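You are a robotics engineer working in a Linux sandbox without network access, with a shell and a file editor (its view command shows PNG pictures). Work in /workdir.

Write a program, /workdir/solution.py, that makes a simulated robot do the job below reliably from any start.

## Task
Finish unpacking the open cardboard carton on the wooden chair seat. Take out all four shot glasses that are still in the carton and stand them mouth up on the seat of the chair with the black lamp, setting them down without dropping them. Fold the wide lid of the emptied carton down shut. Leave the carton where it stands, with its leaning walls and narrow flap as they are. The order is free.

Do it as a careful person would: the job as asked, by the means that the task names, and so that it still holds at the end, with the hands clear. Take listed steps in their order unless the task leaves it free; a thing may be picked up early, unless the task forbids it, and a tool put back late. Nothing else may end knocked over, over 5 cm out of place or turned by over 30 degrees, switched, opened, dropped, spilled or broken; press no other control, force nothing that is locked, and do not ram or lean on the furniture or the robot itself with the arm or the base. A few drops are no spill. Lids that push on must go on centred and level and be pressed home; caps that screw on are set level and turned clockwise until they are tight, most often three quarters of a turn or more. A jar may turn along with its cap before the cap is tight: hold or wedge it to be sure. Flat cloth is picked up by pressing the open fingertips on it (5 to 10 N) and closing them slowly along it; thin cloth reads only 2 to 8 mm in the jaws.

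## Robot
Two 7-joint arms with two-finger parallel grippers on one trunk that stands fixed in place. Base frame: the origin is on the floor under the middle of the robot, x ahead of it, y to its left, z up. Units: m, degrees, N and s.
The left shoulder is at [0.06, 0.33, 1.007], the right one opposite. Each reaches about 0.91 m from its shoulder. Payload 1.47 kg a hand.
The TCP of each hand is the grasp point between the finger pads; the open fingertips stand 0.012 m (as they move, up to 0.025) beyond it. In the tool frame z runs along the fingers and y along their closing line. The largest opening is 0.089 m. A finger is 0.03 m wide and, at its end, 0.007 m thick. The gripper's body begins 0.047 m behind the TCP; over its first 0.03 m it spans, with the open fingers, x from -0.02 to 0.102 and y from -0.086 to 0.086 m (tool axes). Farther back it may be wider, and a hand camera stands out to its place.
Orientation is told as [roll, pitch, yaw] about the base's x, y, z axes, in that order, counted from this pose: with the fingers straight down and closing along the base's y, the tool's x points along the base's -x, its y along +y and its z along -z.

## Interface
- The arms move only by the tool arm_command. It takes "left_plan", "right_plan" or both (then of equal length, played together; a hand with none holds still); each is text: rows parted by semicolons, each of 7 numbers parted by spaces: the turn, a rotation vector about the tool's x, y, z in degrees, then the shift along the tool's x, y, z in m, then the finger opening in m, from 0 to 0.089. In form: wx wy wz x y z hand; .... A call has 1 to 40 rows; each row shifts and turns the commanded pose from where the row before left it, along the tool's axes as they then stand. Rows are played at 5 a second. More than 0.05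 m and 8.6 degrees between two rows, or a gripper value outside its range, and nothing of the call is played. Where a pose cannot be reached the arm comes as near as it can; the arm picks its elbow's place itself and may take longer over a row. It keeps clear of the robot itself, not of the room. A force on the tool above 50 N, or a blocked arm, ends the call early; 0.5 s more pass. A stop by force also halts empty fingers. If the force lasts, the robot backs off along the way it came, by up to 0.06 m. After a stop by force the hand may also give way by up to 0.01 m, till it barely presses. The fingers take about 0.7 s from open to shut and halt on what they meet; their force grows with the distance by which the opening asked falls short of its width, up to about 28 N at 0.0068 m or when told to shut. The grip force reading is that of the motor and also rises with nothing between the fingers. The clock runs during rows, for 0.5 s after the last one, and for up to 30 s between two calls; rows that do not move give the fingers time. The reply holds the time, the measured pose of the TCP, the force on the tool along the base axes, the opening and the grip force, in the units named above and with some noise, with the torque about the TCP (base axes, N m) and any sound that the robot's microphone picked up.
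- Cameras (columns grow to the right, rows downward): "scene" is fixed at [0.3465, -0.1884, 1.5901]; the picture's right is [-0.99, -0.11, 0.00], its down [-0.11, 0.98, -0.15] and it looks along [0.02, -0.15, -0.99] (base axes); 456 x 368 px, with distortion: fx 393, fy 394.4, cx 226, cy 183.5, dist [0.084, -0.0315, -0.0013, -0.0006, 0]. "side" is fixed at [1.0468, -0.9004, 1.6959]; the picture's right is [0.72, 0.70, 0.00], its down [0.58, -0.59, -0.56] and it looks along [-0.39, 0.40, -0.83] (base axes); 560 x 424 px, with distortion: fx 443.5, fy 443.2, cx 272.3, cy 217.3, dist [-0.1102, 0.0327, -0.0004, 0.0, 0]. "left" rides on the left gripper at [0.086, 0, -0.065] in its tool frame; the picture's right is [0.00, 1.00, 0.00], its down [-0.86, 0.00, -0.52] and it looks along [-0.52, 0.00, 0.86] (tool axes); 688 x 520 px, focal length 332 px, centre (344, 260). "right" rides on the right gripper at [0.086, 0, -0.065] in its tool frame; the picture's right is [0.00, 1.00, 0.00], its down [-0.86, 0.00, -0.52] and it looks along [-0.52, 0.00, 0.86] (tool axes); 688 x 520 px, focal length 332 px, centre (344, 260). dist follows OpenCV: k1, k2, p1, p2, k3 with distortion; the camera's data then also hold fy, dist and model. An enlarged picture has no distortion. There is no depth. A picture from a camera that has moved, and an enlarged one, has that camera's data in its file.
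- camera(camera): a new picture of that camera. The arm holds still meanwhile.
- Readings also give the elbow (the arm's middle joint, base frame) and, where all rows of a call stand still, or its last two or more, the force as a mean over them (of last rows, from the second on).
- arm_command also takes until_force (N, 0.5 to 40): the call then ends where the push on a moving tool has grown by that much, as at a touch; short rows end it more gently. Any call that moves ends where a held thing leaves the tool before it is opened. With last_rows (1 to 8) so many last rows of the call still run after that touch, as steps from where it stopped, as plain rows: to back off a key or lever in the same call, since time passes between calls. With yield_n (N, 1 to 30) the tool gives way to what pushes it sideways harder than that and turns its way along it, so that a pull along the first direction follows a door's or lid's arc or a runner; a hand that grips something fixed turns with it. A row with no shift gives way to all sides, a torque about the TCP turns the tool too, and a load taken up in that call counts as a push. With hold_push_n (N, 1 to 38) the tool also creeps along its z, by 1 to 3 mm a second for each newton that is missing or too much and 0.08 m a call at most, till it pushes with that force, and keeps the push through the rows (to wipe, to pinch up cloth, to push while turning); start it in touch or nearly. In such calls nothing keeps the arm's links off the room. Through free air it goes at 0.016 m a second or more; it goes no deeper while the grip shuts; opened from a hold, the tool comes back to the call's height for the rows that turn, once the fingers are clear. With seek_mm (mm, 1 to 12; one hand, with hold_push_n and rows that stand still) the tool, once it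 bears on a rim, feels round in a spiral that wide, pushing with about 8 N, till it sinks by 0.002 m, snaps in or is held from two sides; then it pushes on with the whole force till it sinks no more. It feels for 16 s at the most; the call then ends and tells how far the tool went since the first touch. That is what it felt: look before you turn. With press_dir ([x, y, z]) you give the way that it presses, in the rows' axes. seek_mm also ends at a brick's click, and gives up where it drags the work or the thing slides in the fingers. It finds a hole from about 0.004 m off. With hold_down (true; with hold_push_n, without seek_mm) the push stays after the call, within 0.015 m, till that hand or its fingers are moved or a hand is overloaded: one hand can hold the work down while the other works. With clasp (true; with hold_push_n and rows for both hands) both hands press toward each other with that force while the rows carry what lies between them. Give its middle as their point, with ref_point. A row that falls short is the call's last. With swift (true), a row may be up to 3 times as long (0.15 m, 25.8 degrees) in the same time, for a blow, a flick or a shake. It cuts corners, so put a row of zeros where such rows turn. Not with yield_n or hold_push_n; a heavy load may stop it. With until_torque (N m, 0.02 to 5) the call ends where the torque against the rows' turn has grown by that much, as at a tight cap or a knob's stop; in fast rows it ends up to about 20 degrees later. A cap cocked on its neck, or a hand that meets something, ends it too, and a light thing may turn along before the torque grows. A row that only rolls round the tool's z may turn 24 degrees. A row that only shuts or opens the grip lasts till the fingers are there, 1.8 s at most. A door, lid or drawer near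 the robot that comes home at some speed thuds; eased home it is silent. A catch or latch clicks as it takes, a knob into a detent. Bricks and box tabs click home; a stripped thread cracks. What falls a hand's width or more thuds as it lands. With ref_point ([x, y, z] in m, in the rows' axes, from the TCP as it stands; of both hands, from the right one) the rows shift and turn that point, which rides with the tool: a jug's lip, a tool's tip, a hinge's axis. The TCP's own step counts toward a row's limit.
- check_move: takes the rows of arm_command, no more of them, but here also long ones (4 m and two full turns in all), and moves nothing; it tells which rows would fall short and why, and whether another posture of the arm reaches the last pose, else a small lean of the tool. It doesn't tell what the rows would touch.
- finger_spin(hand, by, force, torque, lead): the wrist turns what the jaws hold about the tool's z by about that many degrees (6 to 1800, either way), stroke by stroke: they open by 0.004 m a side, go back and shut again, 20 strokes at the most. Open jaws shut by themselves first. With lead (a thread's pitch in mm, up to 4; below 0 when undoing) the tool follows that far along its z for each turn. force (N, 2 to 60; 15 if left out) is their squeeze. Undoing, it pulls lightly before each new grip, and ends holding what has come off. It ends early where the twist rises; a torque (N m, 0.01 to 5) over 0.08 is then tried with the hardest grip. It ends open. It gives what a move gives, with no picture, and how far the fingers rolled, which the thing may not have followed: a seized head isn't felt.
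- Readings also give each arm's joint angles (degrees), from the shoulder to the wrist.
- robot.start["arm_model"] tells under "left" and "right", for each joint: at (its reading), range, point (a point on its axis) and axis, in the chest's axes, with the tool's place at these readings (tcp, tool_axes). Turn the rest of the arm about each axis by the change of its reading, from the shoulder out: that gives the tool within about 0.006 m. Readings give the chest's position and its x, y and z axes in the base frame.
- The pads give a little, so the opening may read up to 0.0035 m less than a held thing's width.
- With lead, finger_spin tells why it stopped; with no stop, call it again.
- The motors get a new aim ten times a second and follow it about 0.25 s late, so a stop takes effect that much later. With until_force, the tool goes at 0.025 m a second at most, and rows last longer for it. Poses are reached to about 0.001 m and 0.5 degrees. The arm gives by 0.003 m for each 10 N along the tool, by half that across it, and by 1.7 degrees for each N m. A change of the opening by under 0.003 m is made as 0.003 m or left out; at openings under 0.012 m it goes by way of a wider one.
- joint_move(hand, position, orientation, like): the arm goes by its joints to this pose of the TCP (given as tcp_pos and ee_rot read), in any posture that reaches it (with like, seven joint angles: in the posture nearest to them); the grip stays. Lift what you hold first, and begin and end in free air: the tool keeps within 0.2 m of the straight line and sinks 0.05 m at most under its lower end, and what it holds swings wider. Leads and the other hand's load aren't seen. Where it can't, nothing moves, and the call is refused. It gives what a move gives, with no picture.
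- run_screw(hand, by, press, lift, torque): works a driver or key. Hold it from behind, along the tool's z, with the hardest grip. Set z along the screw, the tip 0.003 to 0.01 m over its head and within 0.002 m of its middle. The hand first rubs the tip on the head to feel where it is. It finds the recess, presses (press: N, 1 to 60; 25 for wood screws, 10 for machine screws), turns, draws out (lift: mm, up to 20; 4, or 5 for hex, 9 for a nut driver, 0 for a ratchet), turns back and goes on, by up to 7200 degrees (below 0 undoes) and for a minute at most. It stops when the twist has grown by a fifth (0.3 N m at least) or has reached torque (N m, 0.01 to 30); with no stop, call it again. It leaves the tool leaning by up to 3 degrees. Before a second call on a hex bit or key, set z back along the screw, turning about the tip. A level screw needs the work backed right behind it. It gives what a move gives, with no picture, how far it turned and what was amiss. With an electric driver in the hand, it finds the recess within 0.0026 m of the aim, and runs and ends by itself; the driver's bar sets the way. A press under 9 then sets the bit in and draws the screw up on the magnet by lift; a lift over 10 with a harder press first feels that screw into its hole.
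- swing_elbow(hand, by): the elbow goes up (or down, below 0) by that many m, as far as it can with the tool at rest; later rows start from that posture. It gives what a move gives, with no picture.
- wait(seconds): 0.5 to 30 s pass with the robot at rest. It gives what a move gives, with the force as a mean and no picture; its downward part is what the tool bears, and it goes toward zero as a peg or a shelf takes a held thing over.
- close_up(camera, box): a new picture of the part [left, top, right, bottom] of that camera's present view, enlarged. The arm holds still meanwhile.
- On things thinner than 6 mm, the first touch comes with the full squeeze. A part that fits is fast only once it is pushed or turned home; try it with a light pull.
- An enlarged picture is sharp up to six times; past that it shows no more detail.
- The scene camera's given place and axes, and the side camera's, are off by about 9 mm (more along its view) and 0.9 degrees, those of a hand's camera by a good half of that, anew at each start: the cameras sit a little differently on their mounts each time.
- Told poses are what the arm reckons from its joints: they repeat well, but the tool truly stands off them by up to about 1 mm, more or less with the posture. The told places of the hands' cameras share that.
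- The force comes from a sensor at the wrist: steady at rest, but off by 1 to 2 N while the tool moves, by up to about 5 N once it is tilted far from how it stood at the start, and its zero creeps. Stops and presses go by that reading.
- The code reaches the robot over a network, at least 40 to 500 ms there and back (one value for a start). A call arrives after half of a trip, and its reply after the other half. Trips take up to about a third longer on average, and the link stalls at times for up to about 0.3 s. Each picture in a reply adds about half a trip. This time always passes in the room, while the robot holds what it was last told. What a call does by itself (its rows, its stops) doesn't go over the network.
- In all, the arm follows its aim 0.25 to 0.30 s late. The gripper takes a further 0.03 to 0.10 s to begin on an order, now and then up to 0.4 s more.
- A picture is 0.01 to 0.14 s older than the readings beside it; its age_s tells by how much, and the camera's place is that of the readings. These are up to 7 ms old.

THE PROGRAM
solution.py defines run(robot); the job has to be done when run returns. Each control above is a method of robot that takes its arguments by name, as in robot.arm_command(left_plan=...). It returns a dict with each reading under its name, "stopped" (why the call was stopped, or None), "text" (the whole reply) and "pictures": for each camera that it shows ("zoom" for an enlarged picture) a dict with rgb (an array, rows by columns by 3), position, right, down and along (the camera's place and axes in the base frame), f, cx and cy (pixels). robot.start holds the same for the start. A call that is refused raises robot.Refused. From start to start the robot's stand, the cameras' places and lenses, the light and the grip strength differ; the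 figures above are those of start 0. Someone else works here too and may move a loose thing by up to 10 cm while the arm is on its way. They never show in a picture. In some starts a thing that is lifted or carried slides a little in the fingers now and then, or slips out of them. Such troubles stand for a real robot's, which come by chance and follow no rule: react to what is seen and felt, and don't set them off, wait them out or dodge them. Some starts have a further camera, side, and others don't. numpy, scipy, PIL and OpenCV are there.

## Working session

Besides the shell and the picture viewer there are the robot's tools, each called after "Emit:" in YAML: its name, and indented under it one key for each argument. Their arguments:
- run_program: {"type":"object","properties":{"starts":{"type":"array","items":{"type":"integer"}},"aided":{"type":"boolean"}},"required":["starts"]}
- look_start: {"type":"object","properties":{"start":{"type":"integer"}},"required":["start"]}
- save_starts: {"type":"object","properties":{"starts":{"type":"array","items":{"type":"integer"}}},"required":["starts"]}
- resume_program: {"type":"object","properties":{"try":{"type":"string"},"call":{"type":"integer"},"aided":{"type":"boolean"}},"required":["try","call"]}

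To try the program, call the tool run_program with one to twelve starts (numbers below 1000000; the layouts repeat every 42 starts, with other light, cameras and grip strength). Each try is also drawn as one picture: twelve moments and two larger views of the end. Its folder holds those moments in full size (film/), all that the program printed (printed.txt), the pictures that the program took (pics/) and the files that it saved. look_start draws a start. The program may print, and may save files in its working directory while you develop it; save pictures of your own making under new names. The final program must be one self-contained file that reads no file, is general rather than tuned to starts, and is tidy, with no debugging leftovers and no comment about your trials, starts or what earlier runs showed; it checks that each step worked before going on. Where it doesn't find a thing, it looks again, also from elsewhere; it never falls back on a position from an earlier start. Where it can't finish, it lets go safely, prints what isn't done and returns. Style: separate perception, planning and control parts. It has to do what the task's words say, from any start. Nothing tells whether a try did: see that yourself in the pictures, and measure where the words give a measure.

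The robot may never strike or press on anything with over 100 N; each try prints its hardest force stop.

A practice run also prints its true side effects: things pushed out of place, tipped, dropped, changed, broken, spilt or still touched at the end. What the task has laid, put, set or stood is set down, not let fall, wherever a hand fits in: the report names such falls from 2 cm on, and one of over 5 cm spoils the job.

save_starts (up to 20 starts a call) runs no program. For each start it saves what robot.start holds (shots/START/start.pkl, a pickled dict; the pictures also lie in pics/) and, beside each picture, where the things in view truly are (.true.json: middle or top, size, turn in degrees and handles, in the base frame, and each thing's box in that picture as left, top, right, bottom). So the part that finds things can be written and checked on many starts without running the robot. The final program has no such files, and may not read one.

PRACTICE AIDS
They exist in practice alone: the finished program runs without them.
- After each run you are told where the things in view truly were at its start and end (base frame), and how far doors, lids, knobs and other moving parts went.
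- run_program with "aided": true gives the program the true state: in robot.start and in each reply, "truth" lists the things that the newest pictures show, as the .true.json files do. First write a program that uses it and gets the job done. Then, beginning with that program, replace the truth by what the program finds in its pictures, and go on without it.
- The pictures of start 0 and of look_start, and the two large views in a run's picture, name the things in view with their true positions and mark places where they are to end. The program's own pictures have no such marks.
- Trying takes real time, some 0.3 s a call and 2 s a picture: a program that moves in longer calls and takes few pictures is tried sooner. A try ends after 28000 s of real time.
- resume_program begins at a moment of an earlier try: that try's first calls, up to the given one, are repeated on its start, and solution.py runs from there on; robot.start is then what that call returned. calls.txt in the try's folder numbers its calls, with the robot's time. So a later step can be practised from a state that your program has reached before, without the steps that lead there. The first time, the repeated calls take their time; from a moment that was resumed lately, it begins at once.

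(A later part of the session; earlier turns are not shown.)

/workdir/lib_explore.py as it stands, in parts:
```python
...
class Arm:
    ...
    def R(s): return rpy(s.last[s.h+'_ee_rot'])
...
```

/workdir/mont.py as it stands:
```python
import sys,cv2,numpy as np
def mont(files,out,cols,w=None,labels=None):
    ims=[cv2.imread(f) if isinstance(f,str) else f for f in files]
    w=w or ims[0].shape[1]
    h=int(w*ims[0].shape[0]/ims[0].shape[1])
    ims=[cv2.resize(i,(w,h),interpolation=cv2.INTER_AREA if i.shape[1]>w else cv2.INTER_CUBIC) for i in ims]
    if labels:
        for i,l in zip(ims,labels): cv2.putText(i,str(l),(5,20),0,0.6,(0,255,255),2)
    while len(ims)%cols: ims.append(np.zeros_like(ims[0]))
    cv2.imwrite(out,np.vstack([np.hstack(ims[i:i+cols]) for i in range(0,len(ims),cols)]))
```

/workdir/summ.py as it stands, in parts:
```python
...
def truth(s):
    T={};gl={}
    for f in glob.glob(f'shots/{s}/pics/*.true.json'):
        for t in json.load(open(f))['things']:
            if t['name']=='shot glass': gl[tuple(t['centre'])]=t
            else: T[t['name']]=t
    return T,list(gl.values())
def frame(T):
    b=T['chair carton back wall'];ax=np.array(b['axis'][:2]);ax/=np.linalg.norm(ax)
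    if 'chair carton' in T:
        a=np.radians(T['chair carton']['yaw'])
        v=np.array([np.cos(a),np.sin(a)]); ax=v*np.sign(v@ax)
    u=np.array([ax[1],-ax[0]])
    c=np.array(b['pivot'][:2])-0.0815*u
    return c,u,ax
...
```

```bash
cd /workdir; cat > kin.py <<'E'
import numpy as np,pickle
from scipy.spatial.transform import Rotation as Rot
from scipy.optimize import least_squares
R0=np.diag([-1.,1,-1])
def rpy(r): return Rot.from_euler('xyz',r,degrees=True).as_matrix()@R0
class K:
    def __init__(s,st,h):
        s.m=st['arm_model'][h];s.c=np.array(st['chest position'])
    def fk(s,q):
        m=s.m;R=np.eye(3);t=np.zeros(3);pts=[]
        for a,p,ax,qq in zip(m['at'],m['point'],m['axis'],q):
            p=np.array(p);Q=Rot.from_rotvec(np.array(ax)/np.linalg.norm(ax)*np.radians(qq-a)).as_matrix()
            pts.append(R@p+t+s.c)
            t=t+R@(p-Q@p);R=R@Q
        return R@np.array(m['tcp'])+t+s.c,R@np.array(m['tool_axes']).T,np.array(pts)
    def ik(s,p,R,q0):
        def f(q):
            a,b,_=s.fk(q);return np.r_[(a-p)*1000,Rot.from_matrix(b@R.T).as_rotvec()*500,q[2]*0.01,q[4]*0.01]
        r=np.array(s.m['range']);x=least_squares(f,q0,bounds=(r[:,0],r[:,1]))
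        return x.x,np.linalg.norm(x.fun[:6])
if __name__=='__main__':
    np.set_printoptions(suppress=True,precision=3,linewidth=200)
    st=pickle.load(open('shots/0/start.pkl','rb'));k=K(st,'right')
    print(k.fk([11.4,63.1,-21.6,134.9,-51.3,-25.1,141.2]))
    for z in (0.51,0.6,0.75):
      for r in (0.25,0.3,0.4,0.5,0.6,0.63,0.65,0.66,0.67,0.68,0.7):
        print(z,r,*k.ik(np.array([0.06+r,-0.33,z]),rpy([0,0,-90]),[0,50,0,120,0,10,-90]))
E
python3 kin.py
cat > vis.py <<'E'
import numpy as np,cv2,pickle
from summ import truth,frame
def proj(pic,P):
    d=P-pic['position'];x=d@pic['right'];y=d@pic['down'];z=d@pic['along']
    x=x/z;y=y/z
    if 'dist' in pic:
        k1,k2,p1,p2,k3=pic['dist'];r=x*x+y*y;g=1+k1*r+k2*r*r+k3*r**3
        x,y=x*g+2*p1*x*y+p2*(r+2*x*x),y*g+p1*(r+2*y*y)+2*p2*x*y
    return pic['f']*x+pic['cx'],pic.get('fy',pic['f'])*y+pic['cy'],z
def rect(pic,c,u,v,z,ur,vr,res):
    U,V=np.meshgrid(np.arange(*ur,res),np.arange(*vr,res),indexing='ij')
    P=np.dstack([c[0]+U*u[0]+V*v[0],c[1]+U*u[1]+V*v[1],np.full(U.shape,z)])
    x,y,d=proj(pic,P);x[d<0.01]=-5
    return cv2.remap(pic['rgb'][...,::-1],(x-0.5).astype('f4'),(y-0.5).astype('f4'),cv2.INTER_CUBIC)
E
python3 - <<'E'
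from vis import *
from mont import mont
ims=[]
for s,cam in ((0,'right'),(1,'scene'),(2,'scene'),(3,'scene'),(4,'scene'),(9,'scene')):
    st=pickle.load(open(f'shots/{s}/start.pkl','rb'));T,g=truth(s);c,u,v=frame(T)
    im=rect(st['pictures'][cam],c,u,v,0.45,(-0.2,0.45),(-0.6,0.4),0.0015)
    for a in np.arange(-0.2,0.45,0.1): cv2.line(im,(0,int((a+.2)/.0015)),(700,int((a+.2)/.0015)),(0,255,0) if abs(a)<.01 else (90,90,90))
    for a in np.arange(-0.6,0.4,0.1): cv2.line(im,(int((a+.6)/.0015),0),(int((a+.6)/.0015),700),(0,255,0) if abs(a)<.01 else (90,90,90))
    ims.append(im)
mont(ims,'view/a.png',3)
E
```

```text
(array([ 0.372, -0.35 ,  0.518]), array([[-0.025, -1.   ,  0.001],
       [-1.   ,  0.025,  0.003],
       [-0.003, -0.001, -1.   ]]), array([[ 0.06 , -0.33 ,  1.007],
       [ 0.06 , -0.33 ,  1.007],
       [ 0.316, -0.278,  1.14 ],
       [ 0.341, -0.293,  1.096],
       [ 0.322, -0.408,  0.765],
       [ 0.322, -0.408,  0.765],
       [ 0.371, -0.35 ,  0.668]]))
0.51 0.25 [ -0.004  63.693  -0.002 147.602   0.001 -31.296 -89.999] 2.922829131587978e-08
0.51 0.3 [ -0.003  60.965  -0.003 141.196   0.001 -22.162 -89.999] 3.545986221425794e-08
0.51 0.4 [ -0.002  60.546  -0.004 125.123   0.     -5.669 -89.998] 5.1238416644649266e-08
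0.51 0.5 [ -0.001  65.503  -0.005 104.49   -0.001  10.006 -89.997] 6.122413727726701e-08
0.51 0.6 [ -0.001  76.421  -0.005  76.038  -0.002  27.54  -89.996] 6.182476782469636e-08
0.51 0.63 [ -0.001  81.864  -0.005  63.906  -0.003  34.228 -89.995] 6.104747292806307e-08
0.51 0.65 [ -0.001  86.902  -0.005  53.293  -0.003  39.805 -89.995] 6.051600486149083e-08
0.51 0.66 [ -0.001  90.36   -0.005  46.267  -0.004  43.372 -89.995] 6.032066152050266e-08
0.51 0.67 [ -0.001  95.629  -0.005  35.907  -0.004  48.463 -89.995] 6.03147052756559e-08
0.51 0.68 [ -0.007 102.382   0.024  22.898  -0.039  54.52  -89.988] 4.721218496236514
0.51 0.7 [ -0.004 101.906   0.01   22.898  -0.022  54.271 -89.992] 21.92715430247636
0.6 0.25 [ -0.004  41.118  -0.001 161.137   0.001 -22.256 -89.998] 2.2013234111569547e-08
0.6 0.3 [ -0.004  39.923  -0.002 153.488   0.001 -13.412 -89.998] 3.2407706473231716e-08
0.6 0.4 [ -0.002  42.623  -0.003 135.749  -0.      1.627 -89.997] 5.653724377189306e-08
0.6 0.5 [ -0.001  49.796  -0.004 114.638  -0.002  15.565 -89.996] 6.433756798490373e-08
0.6 0.6 [ -0.001  61.346  -0.005  87.856  -0.003  30.796 -89.996] 6.123572512442477e-08
0.6 0.63 [ -0.001  66.174  -0.005  77.586  -0.003  36.239 -89.995] 5.973693844835842e-08
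0.6 0.65 [ -0.001  70.044  -0.005  69.586  -0.003  40.369 -89.995] 5.874740334510508e-08
0.6 0.66 [ -0.001  72.276  -0.005  65.049  -0.003  42.674 -89.995] 5.828143558668259e-08
0.6 0.67 [ -0.001  74.799  -0.005  59.983  -0.004  45.218 -89.995] 5.781803865390822e-08
0.6 0.68 [ -0.001  77.75   -0.005  54.131  -0.004  48.118 -89.995] 5.7438451986042975e-08
0.6 0.7 [ -0.001  86.95   -0.005  36.346  -0.004  56.703 -89.995] 5.698509589777906e-08
0.75 0.25 [  0.001  -9.183  -0.004 173.13    0.006  16.052 -90.001] 2.5960715492808704e-07
0.75 0.3 [ -0.003  -0.842  -0.    163.501   0.005  17.34  -90.   ] 1.7902234543008848e-07
0.75 0.4 [ -0.005  13.044  -0.    143.592  -0.001  23.363 -89.997] 2.3953344343119084e-08
0.75 0.5 [ -0.003  26.333  -0.002 121.669  -0.003  31.997 -89.996] 5.695987716981754e-08
0.75 0.6 [ -0.002  41.256  -0.003  95.371  -0.003  43.373 -89.995] 5.778509194855038e-08
0.75 0.63 [ -0.002  46.566  -0.004  85.775  -0.004  47.658 -89.995] 5.681477092861253e-08
0.75 0.65 [ -0.002  50.522  -0.004  78.575  -0.004  50.902 -89.995] 5.610524609487445e-08
0.75 0.66 [ -0.002  52.678  -0.004  74.636  -0.004  52.685 -89.995] 5.574833699596044e-08
0.75 0.67 [ -0.002  54.994  -0.004  70.395  -0.004  54.61  -89.995] 5.5401332254154195e-08
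0.75 0.68 [ -0.002  57.517  -0.004  65.764  -0.004  56.718 -89.995] 5.5069569808535784e-08
0.75 0.7 [ -0.001  63.561  -0.004  54.636  -0.004  61.802 -89.995] 5.4535461974171093e-08
```

View /workdir/view/a.png

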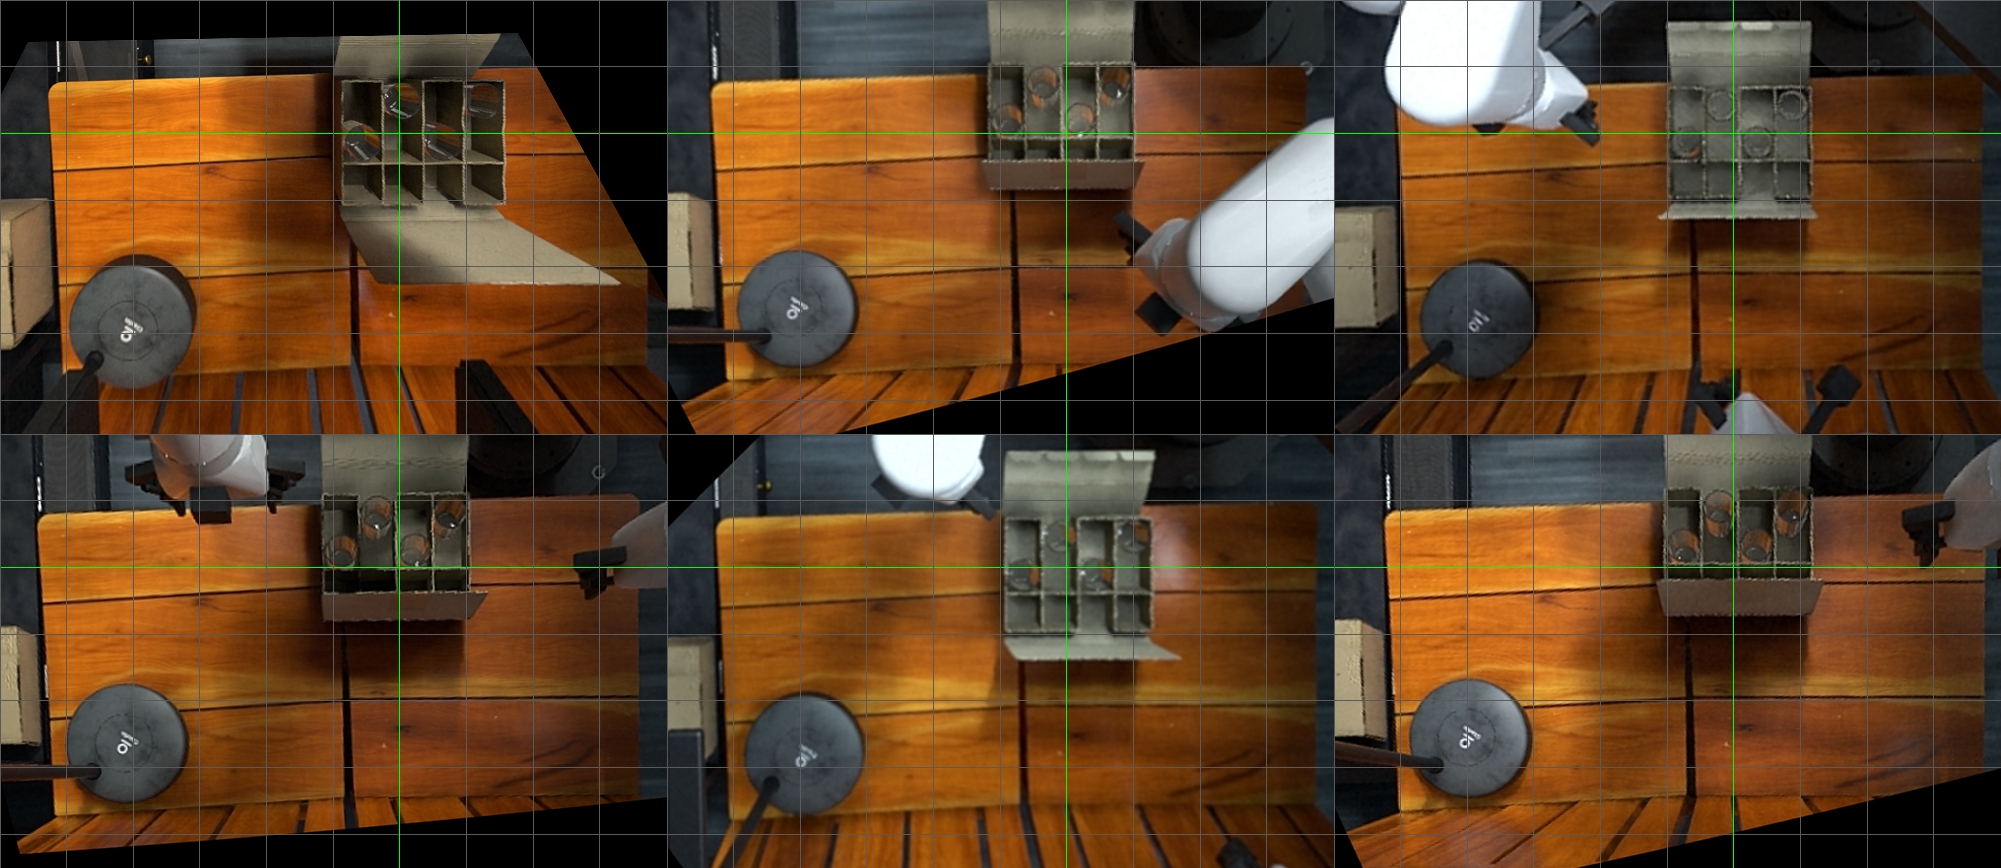

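```bash
cd /workdir; cat > aided1.py <<'E'
import numpy as np, cv2, pickle
from scipy.spatial.transform import Rotation as Rot
R0=np.diag([-1.,1,-1]);Z=np.array([0,0,1.])
def rpy(r): return Rot.from_euler('xyz',r,degrees=True).as_matrix()@R0
def torpy(R): return Rot.from_matrix(R@R0).as_euler('xyz',degrees=True)
class Arm:
    def __init__(s,robot,hand):
        s.r=robot;s.h=hand;s.last=robot.start;s.open=min(s.last[hand+'_gripper_width'],0.089);s.sync()
    def sync(s): s.p=s.mp;s.R=s.mR
    @property
    def mp(s): return np.array(s.last[s.h+'_tcp_pos'])
    @property
    def mR(s): return rpy(s.last[s.h+'_ee_rot'])
    def rows(s,ways,step,turn):
        p,R=s.p,s.R;out=[]
        for q,Q,w in ways:
            q=np.array(q,float);rv=Rot.from_matrix(R.T@Q).as_rotvec()
            n=max(1,int(np.ceil(np.linalg.norm(q-p)/step-1e-6)),int(np.ceil(np.degrees(np.linalg.norm(rv))/turn-1e-6)))
            d=(q-p)/n;dR=Rot.from_rotvec(rv/n).as_matrix()
            for i in range(n):
                out.append([*np.degrees(rv/n),*(R.T@d),w]);R=R@dR
            p=q
        return out
    def path(s,ways,step=0.04,turn=8,**k):
        rows=s.rows(ways,step,turn)
        for i in range(0,len(rows),40):
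            s.last=s.r.arm_command(**{s.h+'_plan':';'.join(' '.join('%.5f'%x for x in r) for r in rows[i:i+40])},**k)
            if s.last['stopped']: break
        s.p,s.R,s.open=np.array(ways[-1][0],float),ways[-1][1],ways[-1][2]
        e=s.mp-s.p;er=Rot.from_matrix(s.R.T@s.mR).as_rotvec()
        s.err=(e*1000).round(1),np.degrees(er).round(1)
        if s.last['stopped'] or np.linalg.norm(e)>0.003 or np.linalg.norm(er)>0.03: s.sync();return False
        s.p=s.p+0.3*e;s.R=s.R@Rot.from_rotvec(0.3*er).as_matrix()
        return True
    def go(s,p=None,R=None,w=None,**k):
        return s.path([(s.p if p is None else p,s.R if R is None else R,s.open if w is None else w)],**k)
    def jump(s,p,R):
        m=s.r.start['arm_model'][s.h];sh=np.array(m['point'][0])
        az=np.degrees(np.arctan2(p[1]-sh[1],p[0]-sh[0]));sg=1 if m['axis'][0][2]>0 else -1
        q7=(sg*(az-torpy(R)[2])+360)%360-180
        s.last=s.r.joint_move(hand=s.h,position=list(map(float,p)),orientation=list(map(float,torpy(R))),like=[sg*az,10,0,140,0,35,q7]);s.sync();s.err=0
def things(r,name): return [t for t in r.get('truth',[]) if t['name']==name]
def one(r,name):
    t=things(r,name); return t[0] if t else None
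def cframe(r):
    b=one(r,'chair carton lid');ax=np.array(b['axis']);ax/=np.linalg.norm(ax)
    u=np.array([ax[1],-ax[0],0]);c=np.array(b['pivot'])-0.098*u;c[2]=0
    return c,u,ax,np.degrees(np.arctan2(u[1],u[0]))
def near(r,p):
    return min([np.array(t['centre']) for t in things(r,'shot glass')],key=lambda g:np.linalg.norm((g-p)[:2]))
def cs(r):
    c=one(r,'chair carton')
    return [(one(r,'chair carton '+k) or {}).get('now') for k in ('lid','back wall','front wall')], c and (c['centre'],c['yaw'],c['tilt'])
def run(robot):
    a=Arm(robot,'right');b=Arm(robot,'left');n=[0];prev={}
    def st(tag):
        l=a.last
        G={i:(t['centre'],t['tilt']) for i,t in enumerate(things(l,'shot glass'))}
        ch=[g for g in G.values() if g not in prev.get('g',[])];prev['g']=list(G.values())
        k=cs(l);kk=k if k[1]!=prev.get('c') or tag.startswith('lid') else '';prev['c']=k[1]
        extra=[x for x in l['text'].split('\n') if not x.startswith(('left','right','chest','t:'))]
        print(tag,l['t'],l['right_tcp_pos'],a.err if not isinstance(a.err,tuple) else a.err[0],'F',l['right_ft_force'],'w',l['right_gripper_width'],'q',np.round(l['right_joint angles']).astype(int),ch,kk,[e[:110] for e in extra])
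    def snap(tag,cam='right'):
        r=robot.camera(camera=cam);a.last=r
        d=dict(r['pictures'][cam]);d['truth']=r['truth'];d['tcp']=a.mp;d['R']=a.mR;d['w']=r['right_gripper_width']
        pickle.dump(d,open('s%02d_%s.pkl'%(n[0],tag),'wb'));n[0]+=1
    b.go([0.28,0.40,0.95]);a.last=b.last;a.err=0
    snap('scene','scene')
    c,u,v,yaw=cframe(a.last)
    R=rpy([0,0,yaw-90])
    a.jump(c-0.02*u-0.02*v+0.80*Z,R);st('look');snap('high')
    a.go(c-0.02*u-0.02*v+0.70*Z,R);st('look');snap('mid')
    a.go(c-0.02*u-0.2*v+0.70*Z,R);st('look');snap('seat')
    a.go(c-0.027*u-0.05*v+0.63*Z,R);st('look');snap('low')
    spots=[(-0.005,-0.345),(-0.005,-0.285),(-0.005,-0.225),(-0.005,-0.165)]
    for i,sp in enumerate(spots):
        c,u,v,yaw=cframe(a.last) if one(a.last,'chair carton lid') else (c,u,v,yaw)
        g=near(a.last,c+(i-1.5)*0.0515*v-0.027*u)
        p=g.copy();p[2]=0.60
        a.go(c+(i-1.5)*0.0515*v-0.027*u+0.60*Z,R,0.026);st('above');snap('above')
        g=near(a.last,g)
        s=1 if (g-c)@u<-0.027 else -1
        p=g+s*0.017*u;p[2]=0.518
        a.go(p+0.035*Z,R);
        a.go(p,step=0.01,until_force=3);st('in')
        a.go(w=0.015)
        a.go(p+s*0.031*u,step=0.004,until_force=3);st('drag')
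        a.go(p+s*0.027*u,w=0.026,step=0.002)
        a.go(a.p+0.035*Z,step=0.015);st('out')
        a.go(c+(i-1.5)*0.0515*v-0.027*u+0.585*Z,R,0.06);snap('moved')
        p=near(a.last,g);p[2]=0.512
        a.go(p+0.035*Z,R,0.06)
        a.go(p,step=0.01,until_force=3);st('in')
        a.go(w=0.0);st('grip');p=a.p
        ok=a.go(p+0.08*Z,step=0.015);st('lift');snap('held')
        if not ok or a.last['right_gripper_width']<0.03: snap('lost');robot.wait(seconds=1);snap('lost');st('lost');return
        q=c+sp[0]*u+sp[1]*v+p[2]*Z
        e=c+sp[0]*u-0.165*v+p[2]*Z
        ok=a.path([(e+0.08*Z,R,0),(e+0.015*Z,R,0),(q+0.015*Z,R,0)],step=0.02);st('low')
        if not ok or a.last['right_gripper_width']<0.03: snap('lost');robot.wait(seconds=1);snap('lost');st('lost');return
        a.go(q-0.008*Z,step=0.002,until_force=2.5);st('touch')
        a.go(w=0.065)
        a.go(q+0.10*Z,step=0.02);st('up');snap('placed')
    a.go(c-0.02*u-0.12*v+0.72*Z,w=0.0);snap('empty')
    lid=one(a.last,'chair carton lid')
    H=np.array(lid['pivot']);th0=86
    def tip(th,r=0.112):
        t=np.radians(th);d=-np.cos(t)*u+np.sin(t)*Z;n=np.sin(t)*u+np.cos(t)*Z
        return H+r*d+0.001*n+0.007*u+0.024*Z
    p=tip(th0+10)
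    a.go(p+0.06*Z);snap('overlid');a.go(p,step=0.01);st('lid behind')
    a.path([(tip(th),R,0) for th in np.arange(th0+6,13.9,-3)],step=0.01);st('lid down')
    a.go(a.p+0.06*Z,step=0.02);st('lid up')
    a.go(c+0.0*u+0.1*v+0.65*Z);snap('shut')
    a.go(c-0.02*u-0.12*v+0.72*Z);snap('end')
E
cp aided1.py solution.py
```

```text
(no output)
```

Emit:
run_program:
  starts: [0,1,2,3,4,5]
  aided: true

```text
start 0: the program crashed; ended at 4 s after 2 calls; force stops 0; side effects: none; picture: runs/008_start0/film.png
truly, at the start (base frame, m): shot glass middle [0.339, -0.195, 0.484], turned 93.0 degrees; right chair seat top [0.51, -0.585, 0.45], turned -90.0 degrees; shot glass middle [0.389, -0.35, 0.484], turned -132.0 degrees; shot glass middle [0.391, -0.247, 0.484], turned 102.0 degrees; shot glass middle [0.336, -0.298, 0.484], turned 94.0 degrees; chair carton lid middle [0.484, -0.275, 0.581], turned to 72.0 degrees (shut 0.0, open 100.0); lamp head middle [0.579, -0.719, 0.862], turned to -0.1 degrees (shut -20.0, open 70.0); lamp button middle [0.651, -0.719, 0.869], slid to -0.0 (shut 0.0, open 0.002); chair carton slotted tuck middle [0.224, -0.27, 0.537], turned to 0.0 degrees (shut 0.0, open 80.0); chair carton top flap middle [0.24, -0.27, 0.514], turned to 100.0 degrees (shut 0.0, open 100.0); chair carton middle [0.39, -0.273, 0.483], turned -91.0 degrees; chair carton back wall middle [0.48, -0.275, 0.485], turned to 14.0 degrees (shut 0.0, open 90.0); chair carton front wall middle [0.285, -0.271, 0.475], turned to 45.0 degrees (shut 0.0, open 90.0); left wooden chair middle [0.578, -0.124, 0.467], turned -90.0 degrees
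truly, at the end (base frame, m): shot glass middle [0.339, -0.195, 0.484], turned 93.0 degrees; right chair seat top [0.51, -0.585, 0.45], turned -90.0 degrees; shot glass middle [0.389, -0.35, 0.484], turned -132.0 degrees; shot glass middle [0.391, -0.247, 0.484], turned 102.0 degrees; shot glass middle [0.336, -0.298, 0.484], turned 94.0 degrees; chair carton lid middle [0.484, -0.275, 0.581], turned to 72.0 degrees (shut 0.0, open 100.0); lamp head middle [0.579, -0.719, 0.862], turned to -0.1 degrees (shut -20.0, open 70.0); lamp button middle [0.651, -0.719, 0.869], slid to -0.0 (shut 0.0, open 0.002); chair carton slotted tuck middle [0.224, -0.27, 0.537], turned to 0.0 degrees (shut 0.0, open 80.0); chair carton top flap middle [0.24, -0.27, 0.514], turned to 100.0 degrees (shut 0.0, open 100.0); chair carton middle [0.39, -0.273, 0.483], turned -91.0 degrees; chair carton back wall middle [0.48, -0.275, 0.485], turned to 14.0 degrees (shut 0.0, open 90.0); chair carton front wall middle [0.285, -0.271, 0.475], turned to 45.0 degrees (shut 0.0, open 90.0)
truly, parts that move: chair carton lid turns from 0 (shut) to 100 (open) degrees: 72 at the start, 72 to 72 on the way, 72 at the end; lamp head turns from -20 (shut) to 70 (open) degrees: -0.1 at the start, -0.1 to -0.1 on the way, -0.1 at the end; lamp button slides from 0 (shut) to 2 (open) mm: -0 at the start, -0 to -0 on the way, -0 at the end; chair carton slotted tuck turns from 0 (shut) to 80 (open) degrees: 0 at the start, 0 to 0 on the way, 0 at the end; chair carton top flap turns from 0 (shut) to 100 (open) degrees: 100 at the start, 100 to 100 on the way, 100 at the end; chair carton back wall turns from 0 (shut) to 90 (open) degrees: 14 at the start, 14 to 14 on the way, 14 at the end; chair carton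 front wall turns from 0 (shut) to 90 (open) degrees: 45 at the start, 45 to 45 on the way, 45 at the end
Traceback (most recent call last):
  File "solution.py", line 68, in run
    snap('scene','scene')
    ~~~~^^^^^^^^^^^^^^^^^
  File "solution.py", line 65, in snap
    d=dict(r['pictures'][cam]);d['truth']=r['truth'];d['tcp']=a.mp;d['R']=a.mR;d['w']=r['right_gripper_width']
                                                              ^^^^
  File "solution.py", line 11, in mp
    def mp(s): return np.array(s.last[s.h+'_tcp_pos'])
                               ~~~~~~^^^^^^^^^^^^^^^^
KeyError: 'right_tcp_pos'

start 1: the program crashed; ended at 3 s after 2 calls; force stops 0; side effects: none; picture: runs/008_start1/film.png
truly, at the start (base frame, m): shot glass middle [0.377, 0.031, 0.484], turned 138.0 degrees; right chair seat top [0.774, -0.123, 0.45], turned -45.0 degrees; shot glass middle [0.522, -0.043, 0.484], turned -87.0 degrees; shot glass middle [0.451, 0.031, 0.484], turned 147.0 degrees; shot glass middle [0.448, -0.043, 0.484], turned 139.0 degrees; chair carton lid middle [0.536, 0.077, 0.581], turned to 72.0 degrees (shut 0.0, open 100.0); chair carton slotted tuck middle [0.349, -0.102, 0.537], turned to 0.0 degrees (shut 0.0, open 80.0); chair carton top flap middle [0.361, -0.091, 0.514], turned to 100.0 degrees (shut 0.0, open 100.0); left wooden chair middle [0.496, 0.25, 0.467], turned -45.0 degrees; chair carton back wall middle [0.534, 0.074, 0.485], turned to 14.0 degrees (shut 0.0, open 90.0); chair carton front wall middle [0.393, -0.06, 0.475], turned to 45.0 degrees (shut 0.0, open 90.0)
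truly, at the end (base frame, m): shot glass middle [0.377, 0.031, 0.484], turned 138.0 degrees; right chair seat top [0.774, -0.123, 0.45], turned -45.0 degrees; shot glass middle [0.522, -0.043, 0.484], turned -87.0 degrees; shot glass middle [0.451, 0.031, 0.484], turned 147.0 degrees; shot glass middle [0.448, -0.043, 0.484], turned 139.0 degrees; chair carton lid middle [0.536, 0.077, 0.581], turned to 72.0 degrees (shut 0.0, open 100.0); chair carton slotted tuck middle [0.349, -0.102, 0.537], turned to 0.0 degrees (shut 0.0, open 80.0); chair carton top flap middle [0.361, -0.091, 0.514], turned to 100.0 degrees (shut 0.0, open 100.0); chair carton front wall middle [0.393, -0.06, 0.475], turned to 45.0 degrees (shut 0.0, open 90.0)
truly, parts that move: chair carton lid turns from 0 (shut) to 100 (open) degrees: 72 at the start, 72 to 72 on the way, 72 at the end; chair carton slotted tuck turns from 0 (shut) to 80 (open) degrees: 0 at the start, 0 to 0 on the way, 0 at the end; chair carton top flap turns from 0 (shut) to 100 (open) degrees: 100 at the start, 100 to 100 on the way, 100 at the end; chair carton back wall turns from 0 (shut) to 90 (open) degrees: 14 at the start, 14 to 14 on the way, 14 at the end; chair carton front wall turns from 0 (shut) to 90 (open) degrees: 45 at the start, 45 to 45 on the way, 45 at the end
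Traceback (most recent call last):
  File "solution.py", line 68, in run
    snap('scene','scene')
    ~~~~^^^^^^^^^^^^^^^^^
  File "solution.py", line 65, in snap
    d=dict(r['pictures'][cam]);d['truth']=r['truth'];d['tcp']=a.mp;d['R']=a.mR;d['w']=r['right_gripper_width']
                                                              ^^^^
  File "solution.py", line 11, in mp
    def mp(s): return np.array(s.last[s.h+'_tcp_pos'])
                               ~~~~~~^^^^^^^^^^^^^^^^
KeyError: 'right_tcp_pos'

start 2: the program crashed; ended at 5 s after 2 calls; force stops 0; side effects: none; picture: runs/008_start2/film.png
truly, at the start (base frame, m): shot glass middle [0.342, 0.067, 0.484], turned 138.0 degrees; right chair seat top [0.739, -0.088, 0.45], turned -45.0 degrees; shot glass middle [0.487, -0.008, 0.484], turned -87.0 degrees; shot glass middle [0.416, 0.066, 0.484], turned 147.0 degrees; shot glass middle [0.413, -0.008, 0.484], turned 139.0 degrees; chair carton lid middle [0.501, 0.112, 0.581], turned to 72.0 degrees (shut 0.0, open 100.0); chair carton slotted tuck middle [0.314, -0.067, 0.537], turned to 0.0 degrees (shut 0.0, open 80.0); lamp head middle [0.883, -0.134, 0.862], turned to -0.1 degrees (shut -20.0, open 70.0); chair carton top flap middle [0.325, -0.056, 0.514], turned to 100.0 degrees (shut 0.0, open 100.0); chair carton front wall middle [0.358, -0.025, 0.475], turned to 45.0 degrees (shut 0.0, open 90.0); chair carton middle [0.433, 0.048, 0.483], turned -46.0 degrees; chair carton back wall middle [0.498, 0.11, 0.485], turned to 14.0 degrees (shut 0.0, open 90.0); left wooden chair middle [0.461, 0.286, 0.467], turned -45.0 degrees
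truly, at the end (base frame, m): shot glass middle [0.342, 0.067, 0.484], turned 138.0 degrees; right chair seat top [0.739, -0.088, 0.45], turned -45.0 degrees; shot glass middle [0.487, -0.008, 0.484], turned -87.0 degrees; shot glass middle [0.416, 0.066, 0.484], turned 147.0 degrees; shot glass middle [0.413, -0.008, 0.484], turned 139.0 degrees; chair carton lid middle [0.501, 0.112, 0.581], turned to 72.0 degrees (shut 0.0, open 100.0); chair carton slotted tuck middle [0.314, -0.067, 0.537], turned to 0.0 degrees (shut 0.0, open 80.0); lamp head middle [0.883, -0.134, 0.862], turned to -0.1 degrees (shut -20.0, open 70.0); chair carton top flap middle [0.325, -0.056, 0.514], turned to 100.0 degrees (shut 0.0, open 100.0); chair carton front wall middle [0.358, -0.025, 0.475], turned to 45.0 degrees (shut 0.0, open 90.0); chair carton middle [0.433, 0.048, 0.483], turned -46.0 degrees; chair carton back wall middle [0.498, 0.11, 0.485], turned to 14.0 degrees (shut 0.0, open 90.0)
truly, parts that move: chair carton lid turns from 0 (shut) to 100 (open) degrees: 72 at the start, 72 to 72 on the way, 72 at the end; chair carton slotted tuck turns from 0 (shut) to 80 (open) degrees: 0 at the start, 0 to 0 on the way, 0 at the end; lamp head turns from -20 (shut) to 70 (open) degrees: -0.1 at the start, -0.1 to -0.1 on the way, -0.1 at the end; chair carton top flap turns from 0 (shut) to 100 (open) degrees: 100 at the start, 100 to 100 on the way, 100 at the end; chair carton front wall turns from 0 (shut) to 90 (open) degrees: 45 at the start, 45 to 45 on the way, 45 at the end; chair carton back wall turns from 0 (shut) to 90 (open) degrees: 14 at the start, 14 to 14 on the way, 14 at the end
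Traceback (most recent call last):
  File "solution.py", line 68, in run
    snap('scene','scene')
    ~~~~^^^^^^^^^^^^^^^^^
  File "solution.py", line 65, in snap
    d=dict(r['pictures'][cam]);d['truth']=r['truth'];d['tcp']=a.mp;d['R']=a.mR;d['w']=r['right_gripper_width']
                                                              ^^^^
  File "solution.py", line 11, in mp
    def mp(s): return np.array(s.last[s.h+'_tcp_pos'])
                               ~~~~~~^^^^^^^^^^^^^^^^
KeyError: 'right_tcp_pos'

start 3: the program crashed; ended at 4 s after 2 calls; force stops 0; side effects: none; picture: runs/008_start3/film.png
truly, at the start (base frame, m): shot glass middle [0.339, -0.195, 0.484], turned 93.0 degrees; right chair seat top [0.51, -0.585, 0.45], turned -90.0 degrees; shot glass middle [0.389, -0.35, 0.484], turned -132.0 degrees; shot glass middle [0.391, -0.247, 0.484], turned 102.0 degrees; shot glass middle [0.336, -0.298, 0.484], turned 94.0 degrees; chair carton lid middle [0.484, -0.275, 0.581], turned to 72.0 degrees (shut 0.0, open 100.0); lamp head middle [0.579, -0.719, 0.862], turned to -0.1 degrees (shut -20.0, open 70.0); lamp button middle [0.651, -0.719, 0.869], slid to -0.0 (shut 0.0, open 0.002); chair carton back wall middle [0.48, -0.275, 0.485], turned to 14.0 degrees (shut 0.0, open 90.0); chair carton slotted tuck middle [0.224, -0.27, 0.537], turned to 0.0 degrees (shut 0.0, open 80.0); chair carton middle [0.39, -0.273, 0.483], turned -91.0 degrees; chair carton top flap middle [0.24, -0.27, 0.514], turned to 100.0 degrees (shut 0.0, open 100.0); chair carton front wall middle [0.285, -0.271, 0.475], turned to 45.0 degrees (shut 0.0, open 90.0); right wooden chair middle [0.58, -0.576, 0.467], turned -90.0 degrees; work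 lamp middle [0.647, -0.672, 0.662], turned -90.0 degrees; left wooden chair middle [0.578, -0.124, 0.467], turned -90.0 degrees
truly, at the end (base frame, m): shot glass middle [0.339, -0.195, 0.484], turned 93.0 degrees; right chair seat top [0.51, -0.585, 0.45], turned -90.0 degrees; shot glass middle [0.389, -0.35, 0.484], turned -132.0 degrees; shot glass middle [0.391, -0.247, 0.484], turned 102.0 degrees; shot glass middle [0.336, -0.298, 0.484], turned 94.0 degrees; chair carton lid middle [0.484, -0.275, 0.581], turned to 72.0 degrees (shut 0.0, open 100.0); lamp head middle [0.579, -0.719, 0.862], turned to -0.1 degrees (shut -20.0, open 70.0); lamp button middle [0.651, -0.719, 0.869], slid to -0.0 (shut 0.0, open 0.002); chair carton back wall middle [0.48, -0.275, 0.485], turned to 14.0 degrees (shut 0.0, open 90.0); chair carton slotted tuck middle [0.224, -0.27, 0.537], turned to 0.0 degrees (shut 0.0, open 80.0); chair carton middle [0.39, -0.273, 0.483], turned -91.0 degrees; chair carton top flap middle [0.24, -0.27, 0.514], turned to 100.0 degrees (shut 0.0, open 100.0); chair carton front wall middle [0.285, -0.271, 0.475], turned to 45.0 degrees (shut 0.0, open 90.0); right wooden chair middle [0.58, -0.576, 0.467], turned -90.0 degrees; work lamp middle [0.647, -0.672, 0.662], turned -90.0 degrees
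truly, parts that move: chair carton lid turns from 0 (shut) to 100 (open) degrees: 72 at the start, 72 to 72 on the way, 72 at the end; lamp head turns from -20 (shut) to 70 (open) degrees: -0.1 at the start, -0.1 to -0.1 on the way, -0.1 at the end; lamp button slides from 0 (shut) to 2 (open) mm: -0 at the start, -0 to -0 on the way, -0 at the end; chair carton back wall turns from 0 (shut) to 90 (open) degrees: 14 at the start, 14 to 14 on the way, 14 at the end; chair carton slotted tuck turns from 0 (shut) to 80 (open) degrees: 0 at the start, 0 to 0 on the way, 0 at the end; chair carton top flap turns from 0 (shut) to 100 (open) degrees: 100 at the start, 100 to 100 on the way, 100 at the end; chair carton front wall turns from 0 (shut) to 90 (open) degrees: 45 at the start, 45 to 45 on the way, 45 at the end
Traceback (most recent call last):
  File "solution.py", line 68, in run
    snap('scene','scene')
    ~~~~^^^^^^^^^^^^^^^^^
  File "solution.py", line 65, in snap
    d=dict(r['pictures'][cam]);d['truth']=r['truth'];d['tcp']=a.mp;d['R']=a.mR;d['w']=r['right_gripper_width']
                                                              ^^^^
  File "solution.py", line 11, in mp
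    def mp(s): return np.array(s.last[s.h+'_tcp_pos'])
                               ~~~~~~^^^^^^^^^^^^^^^^
KeyError: 'right_tcp_pos'

start 4: the program crashed; ended at 4 s after 2 calls; force stops 0; side effects: none; picture: runs/008_start4/film.png
truly, at the start (base frame, m): shot glass middle [0.377, 0.031, 0.484], turned 138.0 degrees; right chair seat top [0.774, -0.123, 0.45], turned -45.0 degrees; shot glass middle [0.522, -0.043, 0.484], turned -87.0 degrees; shot glass middle [0.451, 0.031, 0.484], turned 147.0 degrees; shot glass middle [0.448, -0.043, 0.484], turned 139.0 degrees; chair carton lid middle [0.536, 0.077, 0.581], turned to 72.0 degrees (shut 0.0, open 100.0); chair carton slotted tuck middle [0.349, -0.102, 0.537], turned to 0.0 degrees (shut 0.0, open 80.0); chair carton top flap middle [0.361, -0.091, 0.514], turned to 100.0 degrees (shut 0.0, open 100.0); chair carton front wall middle [0.393, -0.06, 0.475], turned to 45.0 degrees (shut 0.0, open 90.0); left wooden chair middle [0.496, 0.25, 0.467], turned -45.0 degrees; lamp head middle [0.918, -0.169, 0.862], turned to -0.1 degrees (shut -20.0, open 70.0); chair carton middle [0.469, 0.012, 0.483], turned -46.0 degrees; chair carton back wall middle [0.534, 0.074, 0.485], turned to 14.0 degrees (shut 0.0, open 90.0)
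truly, at the end (base frame, m): shot glass middle [0.377, 0.031, 0.484], turned 138.0 degrees; right chair seat top [0.774, -0.123, 0.45], turned -45.0 degrees; shot glass middle [0.522, -0.043, 0.484], turned -87.0 degrees; shot glass middle [0.451, 0.031, 0.484], turned 147.0 degrees; shot glass middle [0.448, -0.043, 0.484], turned 139.0 degrees; chair carton lid middle [0.536, 0.077, 0.581], turned to 72.0 degrees (shut 0.0, open 100.0); chair carton slotted tuck middle [0.349, -0.102, 0.537], turned to 0.0 degrees (shut 0.0, open 80.0); chair carton top flap middle [0.361, -0.091, 0.514], turned to 100.0 degrees (shut 0.0, open 100.0); chair carton front wall middle [0.393, -0.06, 0.475], turned to 45.0 degrees (shut 0.0, open 90.0); lamp head middle [0.918, -0.169, 0.862], turned to -0.1 degrees (shut -20.0, open 70.0); chair carton middle [0.469, 0.012, 0.483], turned -46.0 degrees
truly, parts that move: chair carton lid turns from 0 (shut) to 100 (open) degrees: 72 at the start, 72 to 72 on the way, 72 at the end; chair carton slotted tuck turns from 0 (shut) to 80 (open) degrees: 0 at the start, 0 to 0 on the way, 0 at the end; chair carton top flap turns from 0 (shut) to 100 (open) degrees: 100 at the start, 100 to 100 on the way, 100 at the end; chair carton front wall turns from 0 (shut) to 90 (open) degrees: 45 at the start, 45 to 45 on the way, 45 at the end; lamp head turns from -20 (shut) to 70 (open) degrees: -0.1 at the start, -0.1 to -0.1 on the way, -0.1 at the end; chair carton back wall turns from 0 (shut) to 90 (open) degrees: 14 at the start, 14 to 14 on the way, 14 at the end
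Traceback (most recent call last):
  File "solution.py", line 68, in run
    snap('scene','scene')
    ~~~~^^^^^^^^^^^^^^^^^
  File "solution.py", line 65, in snap
    d=dict(r['pictures'][cam]);d['truth']=r['truth'];d['tcp']=a.mp;d['R']=a.mR;d['w']=r['right_gripper_width']
                                                              ^^^^
  File "solution.py", line 11, in mp
    def mp(s): return np.array(s.last[s.h+'_tcp_pos'])
                               ~~~~~~^^^^^^^^^^^^^^^^
KeyError: 'right_tcp_pos'

start 5: the program crashed; ended at 4 s after 2 calls; force stops 0; side effects: none; picture: runs/008_start5/film.png
truly, at the start (base frame, m): shot glass middle [0.342, 0.067, 0.484], turned 138.0 degrees; right chair seat top [0.739, -0.088, 0.45], turned -45.0 degrees; shot glass middle [0.487, -0.008, 0.484], turned -87.0 degrees; shot glass middle [0.416, 0.066, 0.484], turned 147.0 degrees; shot glass middle [0.413, -0.008, 0.484], turned 139.0 degrees; chair carton lid middle [0.501, 0.112, 0.581], turned to 72.0 degrees (shut 0.0, open 100.0); lamp head middle [0.883, -0.134, 0.862], turned to -0.1 degrees (shut -20.0, open 70.0); chair carton slotted tuck middle [0.314, -0.067, 0.537], turned to 0.0 degrees (shut 0.0, open 80.0); chair carton top flap middle [0.325, -0.056, 0.514], turned to 100.0 degrees (shut 0.0, open 100.0); chair carton middle [0.433, 0.048, 0.483], turned -46.0 degrees; chair carton back wall middle [0.498, 0.11, 0.485], turned to 14.0 degrees (shut 0.0, open 90.0); right wooden chair middle [0.782, -0.032, 0.467], turned -45.0 degrees; chair carton front wall middle [0.358, -0.025, 0.475], turned to 45.0 degrees (shut 0.0, open 90.0); work lamp middle [0.898, -0.052, 0.662], turned -45.0 degrees; left wooden chair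 middle [0.461, 0.286, 0.467], turned -45.0 degrees
truly, at the end (base frame, m): shot glass middle [0.342, 0.067, 0.484], turned 138.0 degrees; right chair seat top [0.739, -0.088, 0.45], turned -45.0 degrees; shot glass middle [0.487, -0.008, 0.484], turned -87.0 degrees; shot glass middle [0.416, 0.066, 0.484], turned 147.0 degrees; shot glass middle [0.413, -0.008, 0.484], turned 139.0 degrees; chair carton lid middle [0.501, 0.112, 0.581], turned to 72.0 degrees (shut 0.0, open 100.0); lamp head middle [0.883, -0.134, 0.862], turned to -0.1 degrees (shut -20.0, open 70.0); chair carton slotted tuck middle [0.314, -0.067, 0.537], turned to 0.0 degrees (shut 0.0, open 80.0); chair carton top flap middle [0.325, -0.056, 0.514], turned to 100.0 degrees (shut 0.0, open 100.0); chair carton middle [0.433, 0.048, 0.483], turned -46.0 degrees; chair carton back wall middle [0.498, 0.11, 0.485], turned to 14.0 degrees (shut 0.0, open 90.0); right wooden chair middle [0.782, -0.032, 0.467], turned -45.0 degrees; chair carton front wall middle [0.358, -0.025, 0.475], turned to 45.0 degrees (shut 0.0, open 90.0); work lamp middle [0.898, -0.052, 0.662], turned -45.0 degrees
truly, parts that move: chair carton lid turns from 0 (shut) to 100 (open) degrees: 72 at the start, 72 to 72 on the way, 72 at the end; lamp head turns from -20 (shut) to 70 (open) degrees: -0.1 at the start, -0.1 to -0.1 on the way, -0.1 at the end; chair carton slotted tuck turns from 0 (shut) to 80 (open) degrees: 0 at the start, 0 to 0 on the way, 0 at the end; chair carton top flap turns from 0 (shut) to 100 (open) degrees: 100 at the start, 100 to 100 on the way, 100 at the end; chair carton back wall turns from 0 (shut) to 90 (open) degrees: 14 at the start, 14 to 14 on the way, 14 at the end; chair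 carton front wall turns from 0 (shut) to 90 (open) degrees: 45 at the start, 45 to 45 on the way, 45 at the end
Traceback (most recent call last):
  File "solution.py", line 68, in run
    snap('scene','scene')
    ~~~~^^^^^^^^^^^^^^^^^
  File "solution.py", line 65, in snap
    d=dict(r['pictures'][cam]);d['truth']=r['truth'];d['tcp']=a.mp;d['R']=a.mR;d['w']=r['right_gripper_width']
                                                              ^^^^
  File "solution.py", line 11, in mp
    def mp(s): return np.array(s.last[s.h+'_tcp_pos'])
                               ~~~~~~^^^^^^^^^^^^^^^^
KeyError: 'right_tcp_pos'
```

```bash
cd /workdir; python3 - <<'E'
s=open('aided1.py').read()
s=s.replace("r=robot.camera(camera=cam);a.last=r\n","r=robot.camera(camera=cam);a.last=dict(a.last,truth=r['truth'])\n").replace("d['w']=r['right_gripper_width']","d['w']=a.last['right_gripper_width']")
s=s.replace("[e[:110] for e in extra])","[e[:110] for e in extra],file=LOG,flush=True)").replace("def run(robot):\n","def run(robot):\n    LOG=open('log.txt','w')\n")
open('aided1.py','w').write(s)
E
cp aided1.py solution.py
```

```text
(no output)
```

Emit:
run_program:
  starts: [1]
  aided: true

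```text
start 1: the program ran to its end; ended at 145 s after 101 calls; force stops 0; side effects: none; picture: runs/009_start1/film.png
truly, at the start (base frame, m): shot glass middle [0.377, 0.031, 0.484], turned 138.0 degrees; right chair seat top [0.774, -0.123, 0.45], turned -45.0 degrees; shot glass middle [0.522, -0.043, 0.484], turned -87.0 degrees; shot glass middle [0.451, 0.031, 0.484], turned 147.0 degrees; shot glass middle [0.448, -0.043, 0.484], turned 139.0 degrees; chair carton lid middle [0.536, 0.077, 0.581], turned to 72.0 degrees (shut 0.0, open 100.0); chair carton slotted tuck middle [0.349, -0.102, 0.537], turned to 0.0 degrees (shut 0.0, open 80.0); chair carton top flap middle [0.361, -0.091, 0.514], turned to 100.0 degrees (shut 0.0, open 100.0); left wooden chair middle [0.496, 0.25, 0.467], turned -45.0 degrees; chair carton back wall middle [0.534, 0.074, 0.485], turned to 14.0 degrees (shut 0.0, open 90.0); chair carton front wall middle [0.393, -0.06, 0.475], turned to 45.0 degrees (shut 0.0, open 90.0)
truly, at the end (base frame, m): shot glass middle [0.578, -0.111, 0.482], turned 138.0 degrees; right chair seat top [0.774, -0.123, 0.45], turned -45.0 degrees; shot glass middle [0.704, -0.24, 0.482], turned -83.0 degrees; shot glass middle [0.622, -0.154, 0.482], turned 138.0 degrees; shot glass middle [0.664, -0.198, 0.482], turned 137.0 degrees; chair carton lid middle [0.496, 0.038, 0.533], turned to 0.1 degrees (shut 0.0, open 100.0); chair carton slotted tuck middle [0.348, -0.103, 0.536], turned to 0.0 degrees (shut 0.0, open 80.0); chair carton top flap middle [0.36, -0.092, 0.513], turned to 100.4 degrees (shut 0.0, open 100.0); chair carton middle [0.469, 0.012, 0.483], turned -46.0 degrees; chair carton back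 wall middle [0.534, 0.074, 0.485], turned to 13.8 degrees (shut 0.0, open 90.0); chair carton front wall middle [0.393, -0.061, 0.475], turned to 45.7 degrees (shut 0.0, open 90.0); right wooden chair middle [0.817, -0.067, 0.467], turned -45.0 degrees; lamp head middle [0.918, -0.169, 0.862], turned to -0.1 degrees (shut -20.0, open 70.0)
truly, parts that move: chair carton lid turns from 0 (shut) to 100 (open) degrees: 72 at the start, 0.1 to 72 on the way, 0.1 at the end; chair carton slotted tuck turns from 0 (shut) to 80 (open) degrees: 0 at the start, 0 to 0 on the way, 0 at the end; chair carton top flap turns from 0 (shut) to 100 (open) degrees: 100 at the start, 100 to 100.4 on the way, 100.4 at the end; chair carton back wall turns from 0 (shut) to 90 (open) degrees: 14 at the start, 13.8 to 14.1 on the way, 13.8 at the end; chair carton front wall turns from 0 (shut) to 90 (open) degrees: 45 at the start, 45 to 45.7 on the way, 45.7 at the end; lamp head turns from -20 (shut) to 70 (open) degrees: -0.1 at the start, -0.1 to -0.1 on the way, -0.1 at the end; shelf carton front wall turns from 0 (shut) to 90 (open) degrees: -0 at the start, -0 to -0 on the way, -0 at the end; shelf carton top flap turns from 0 (shut) to 100 (open) degrees: -0 at the start, -0 to -0 on the way, -0 at the end
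```

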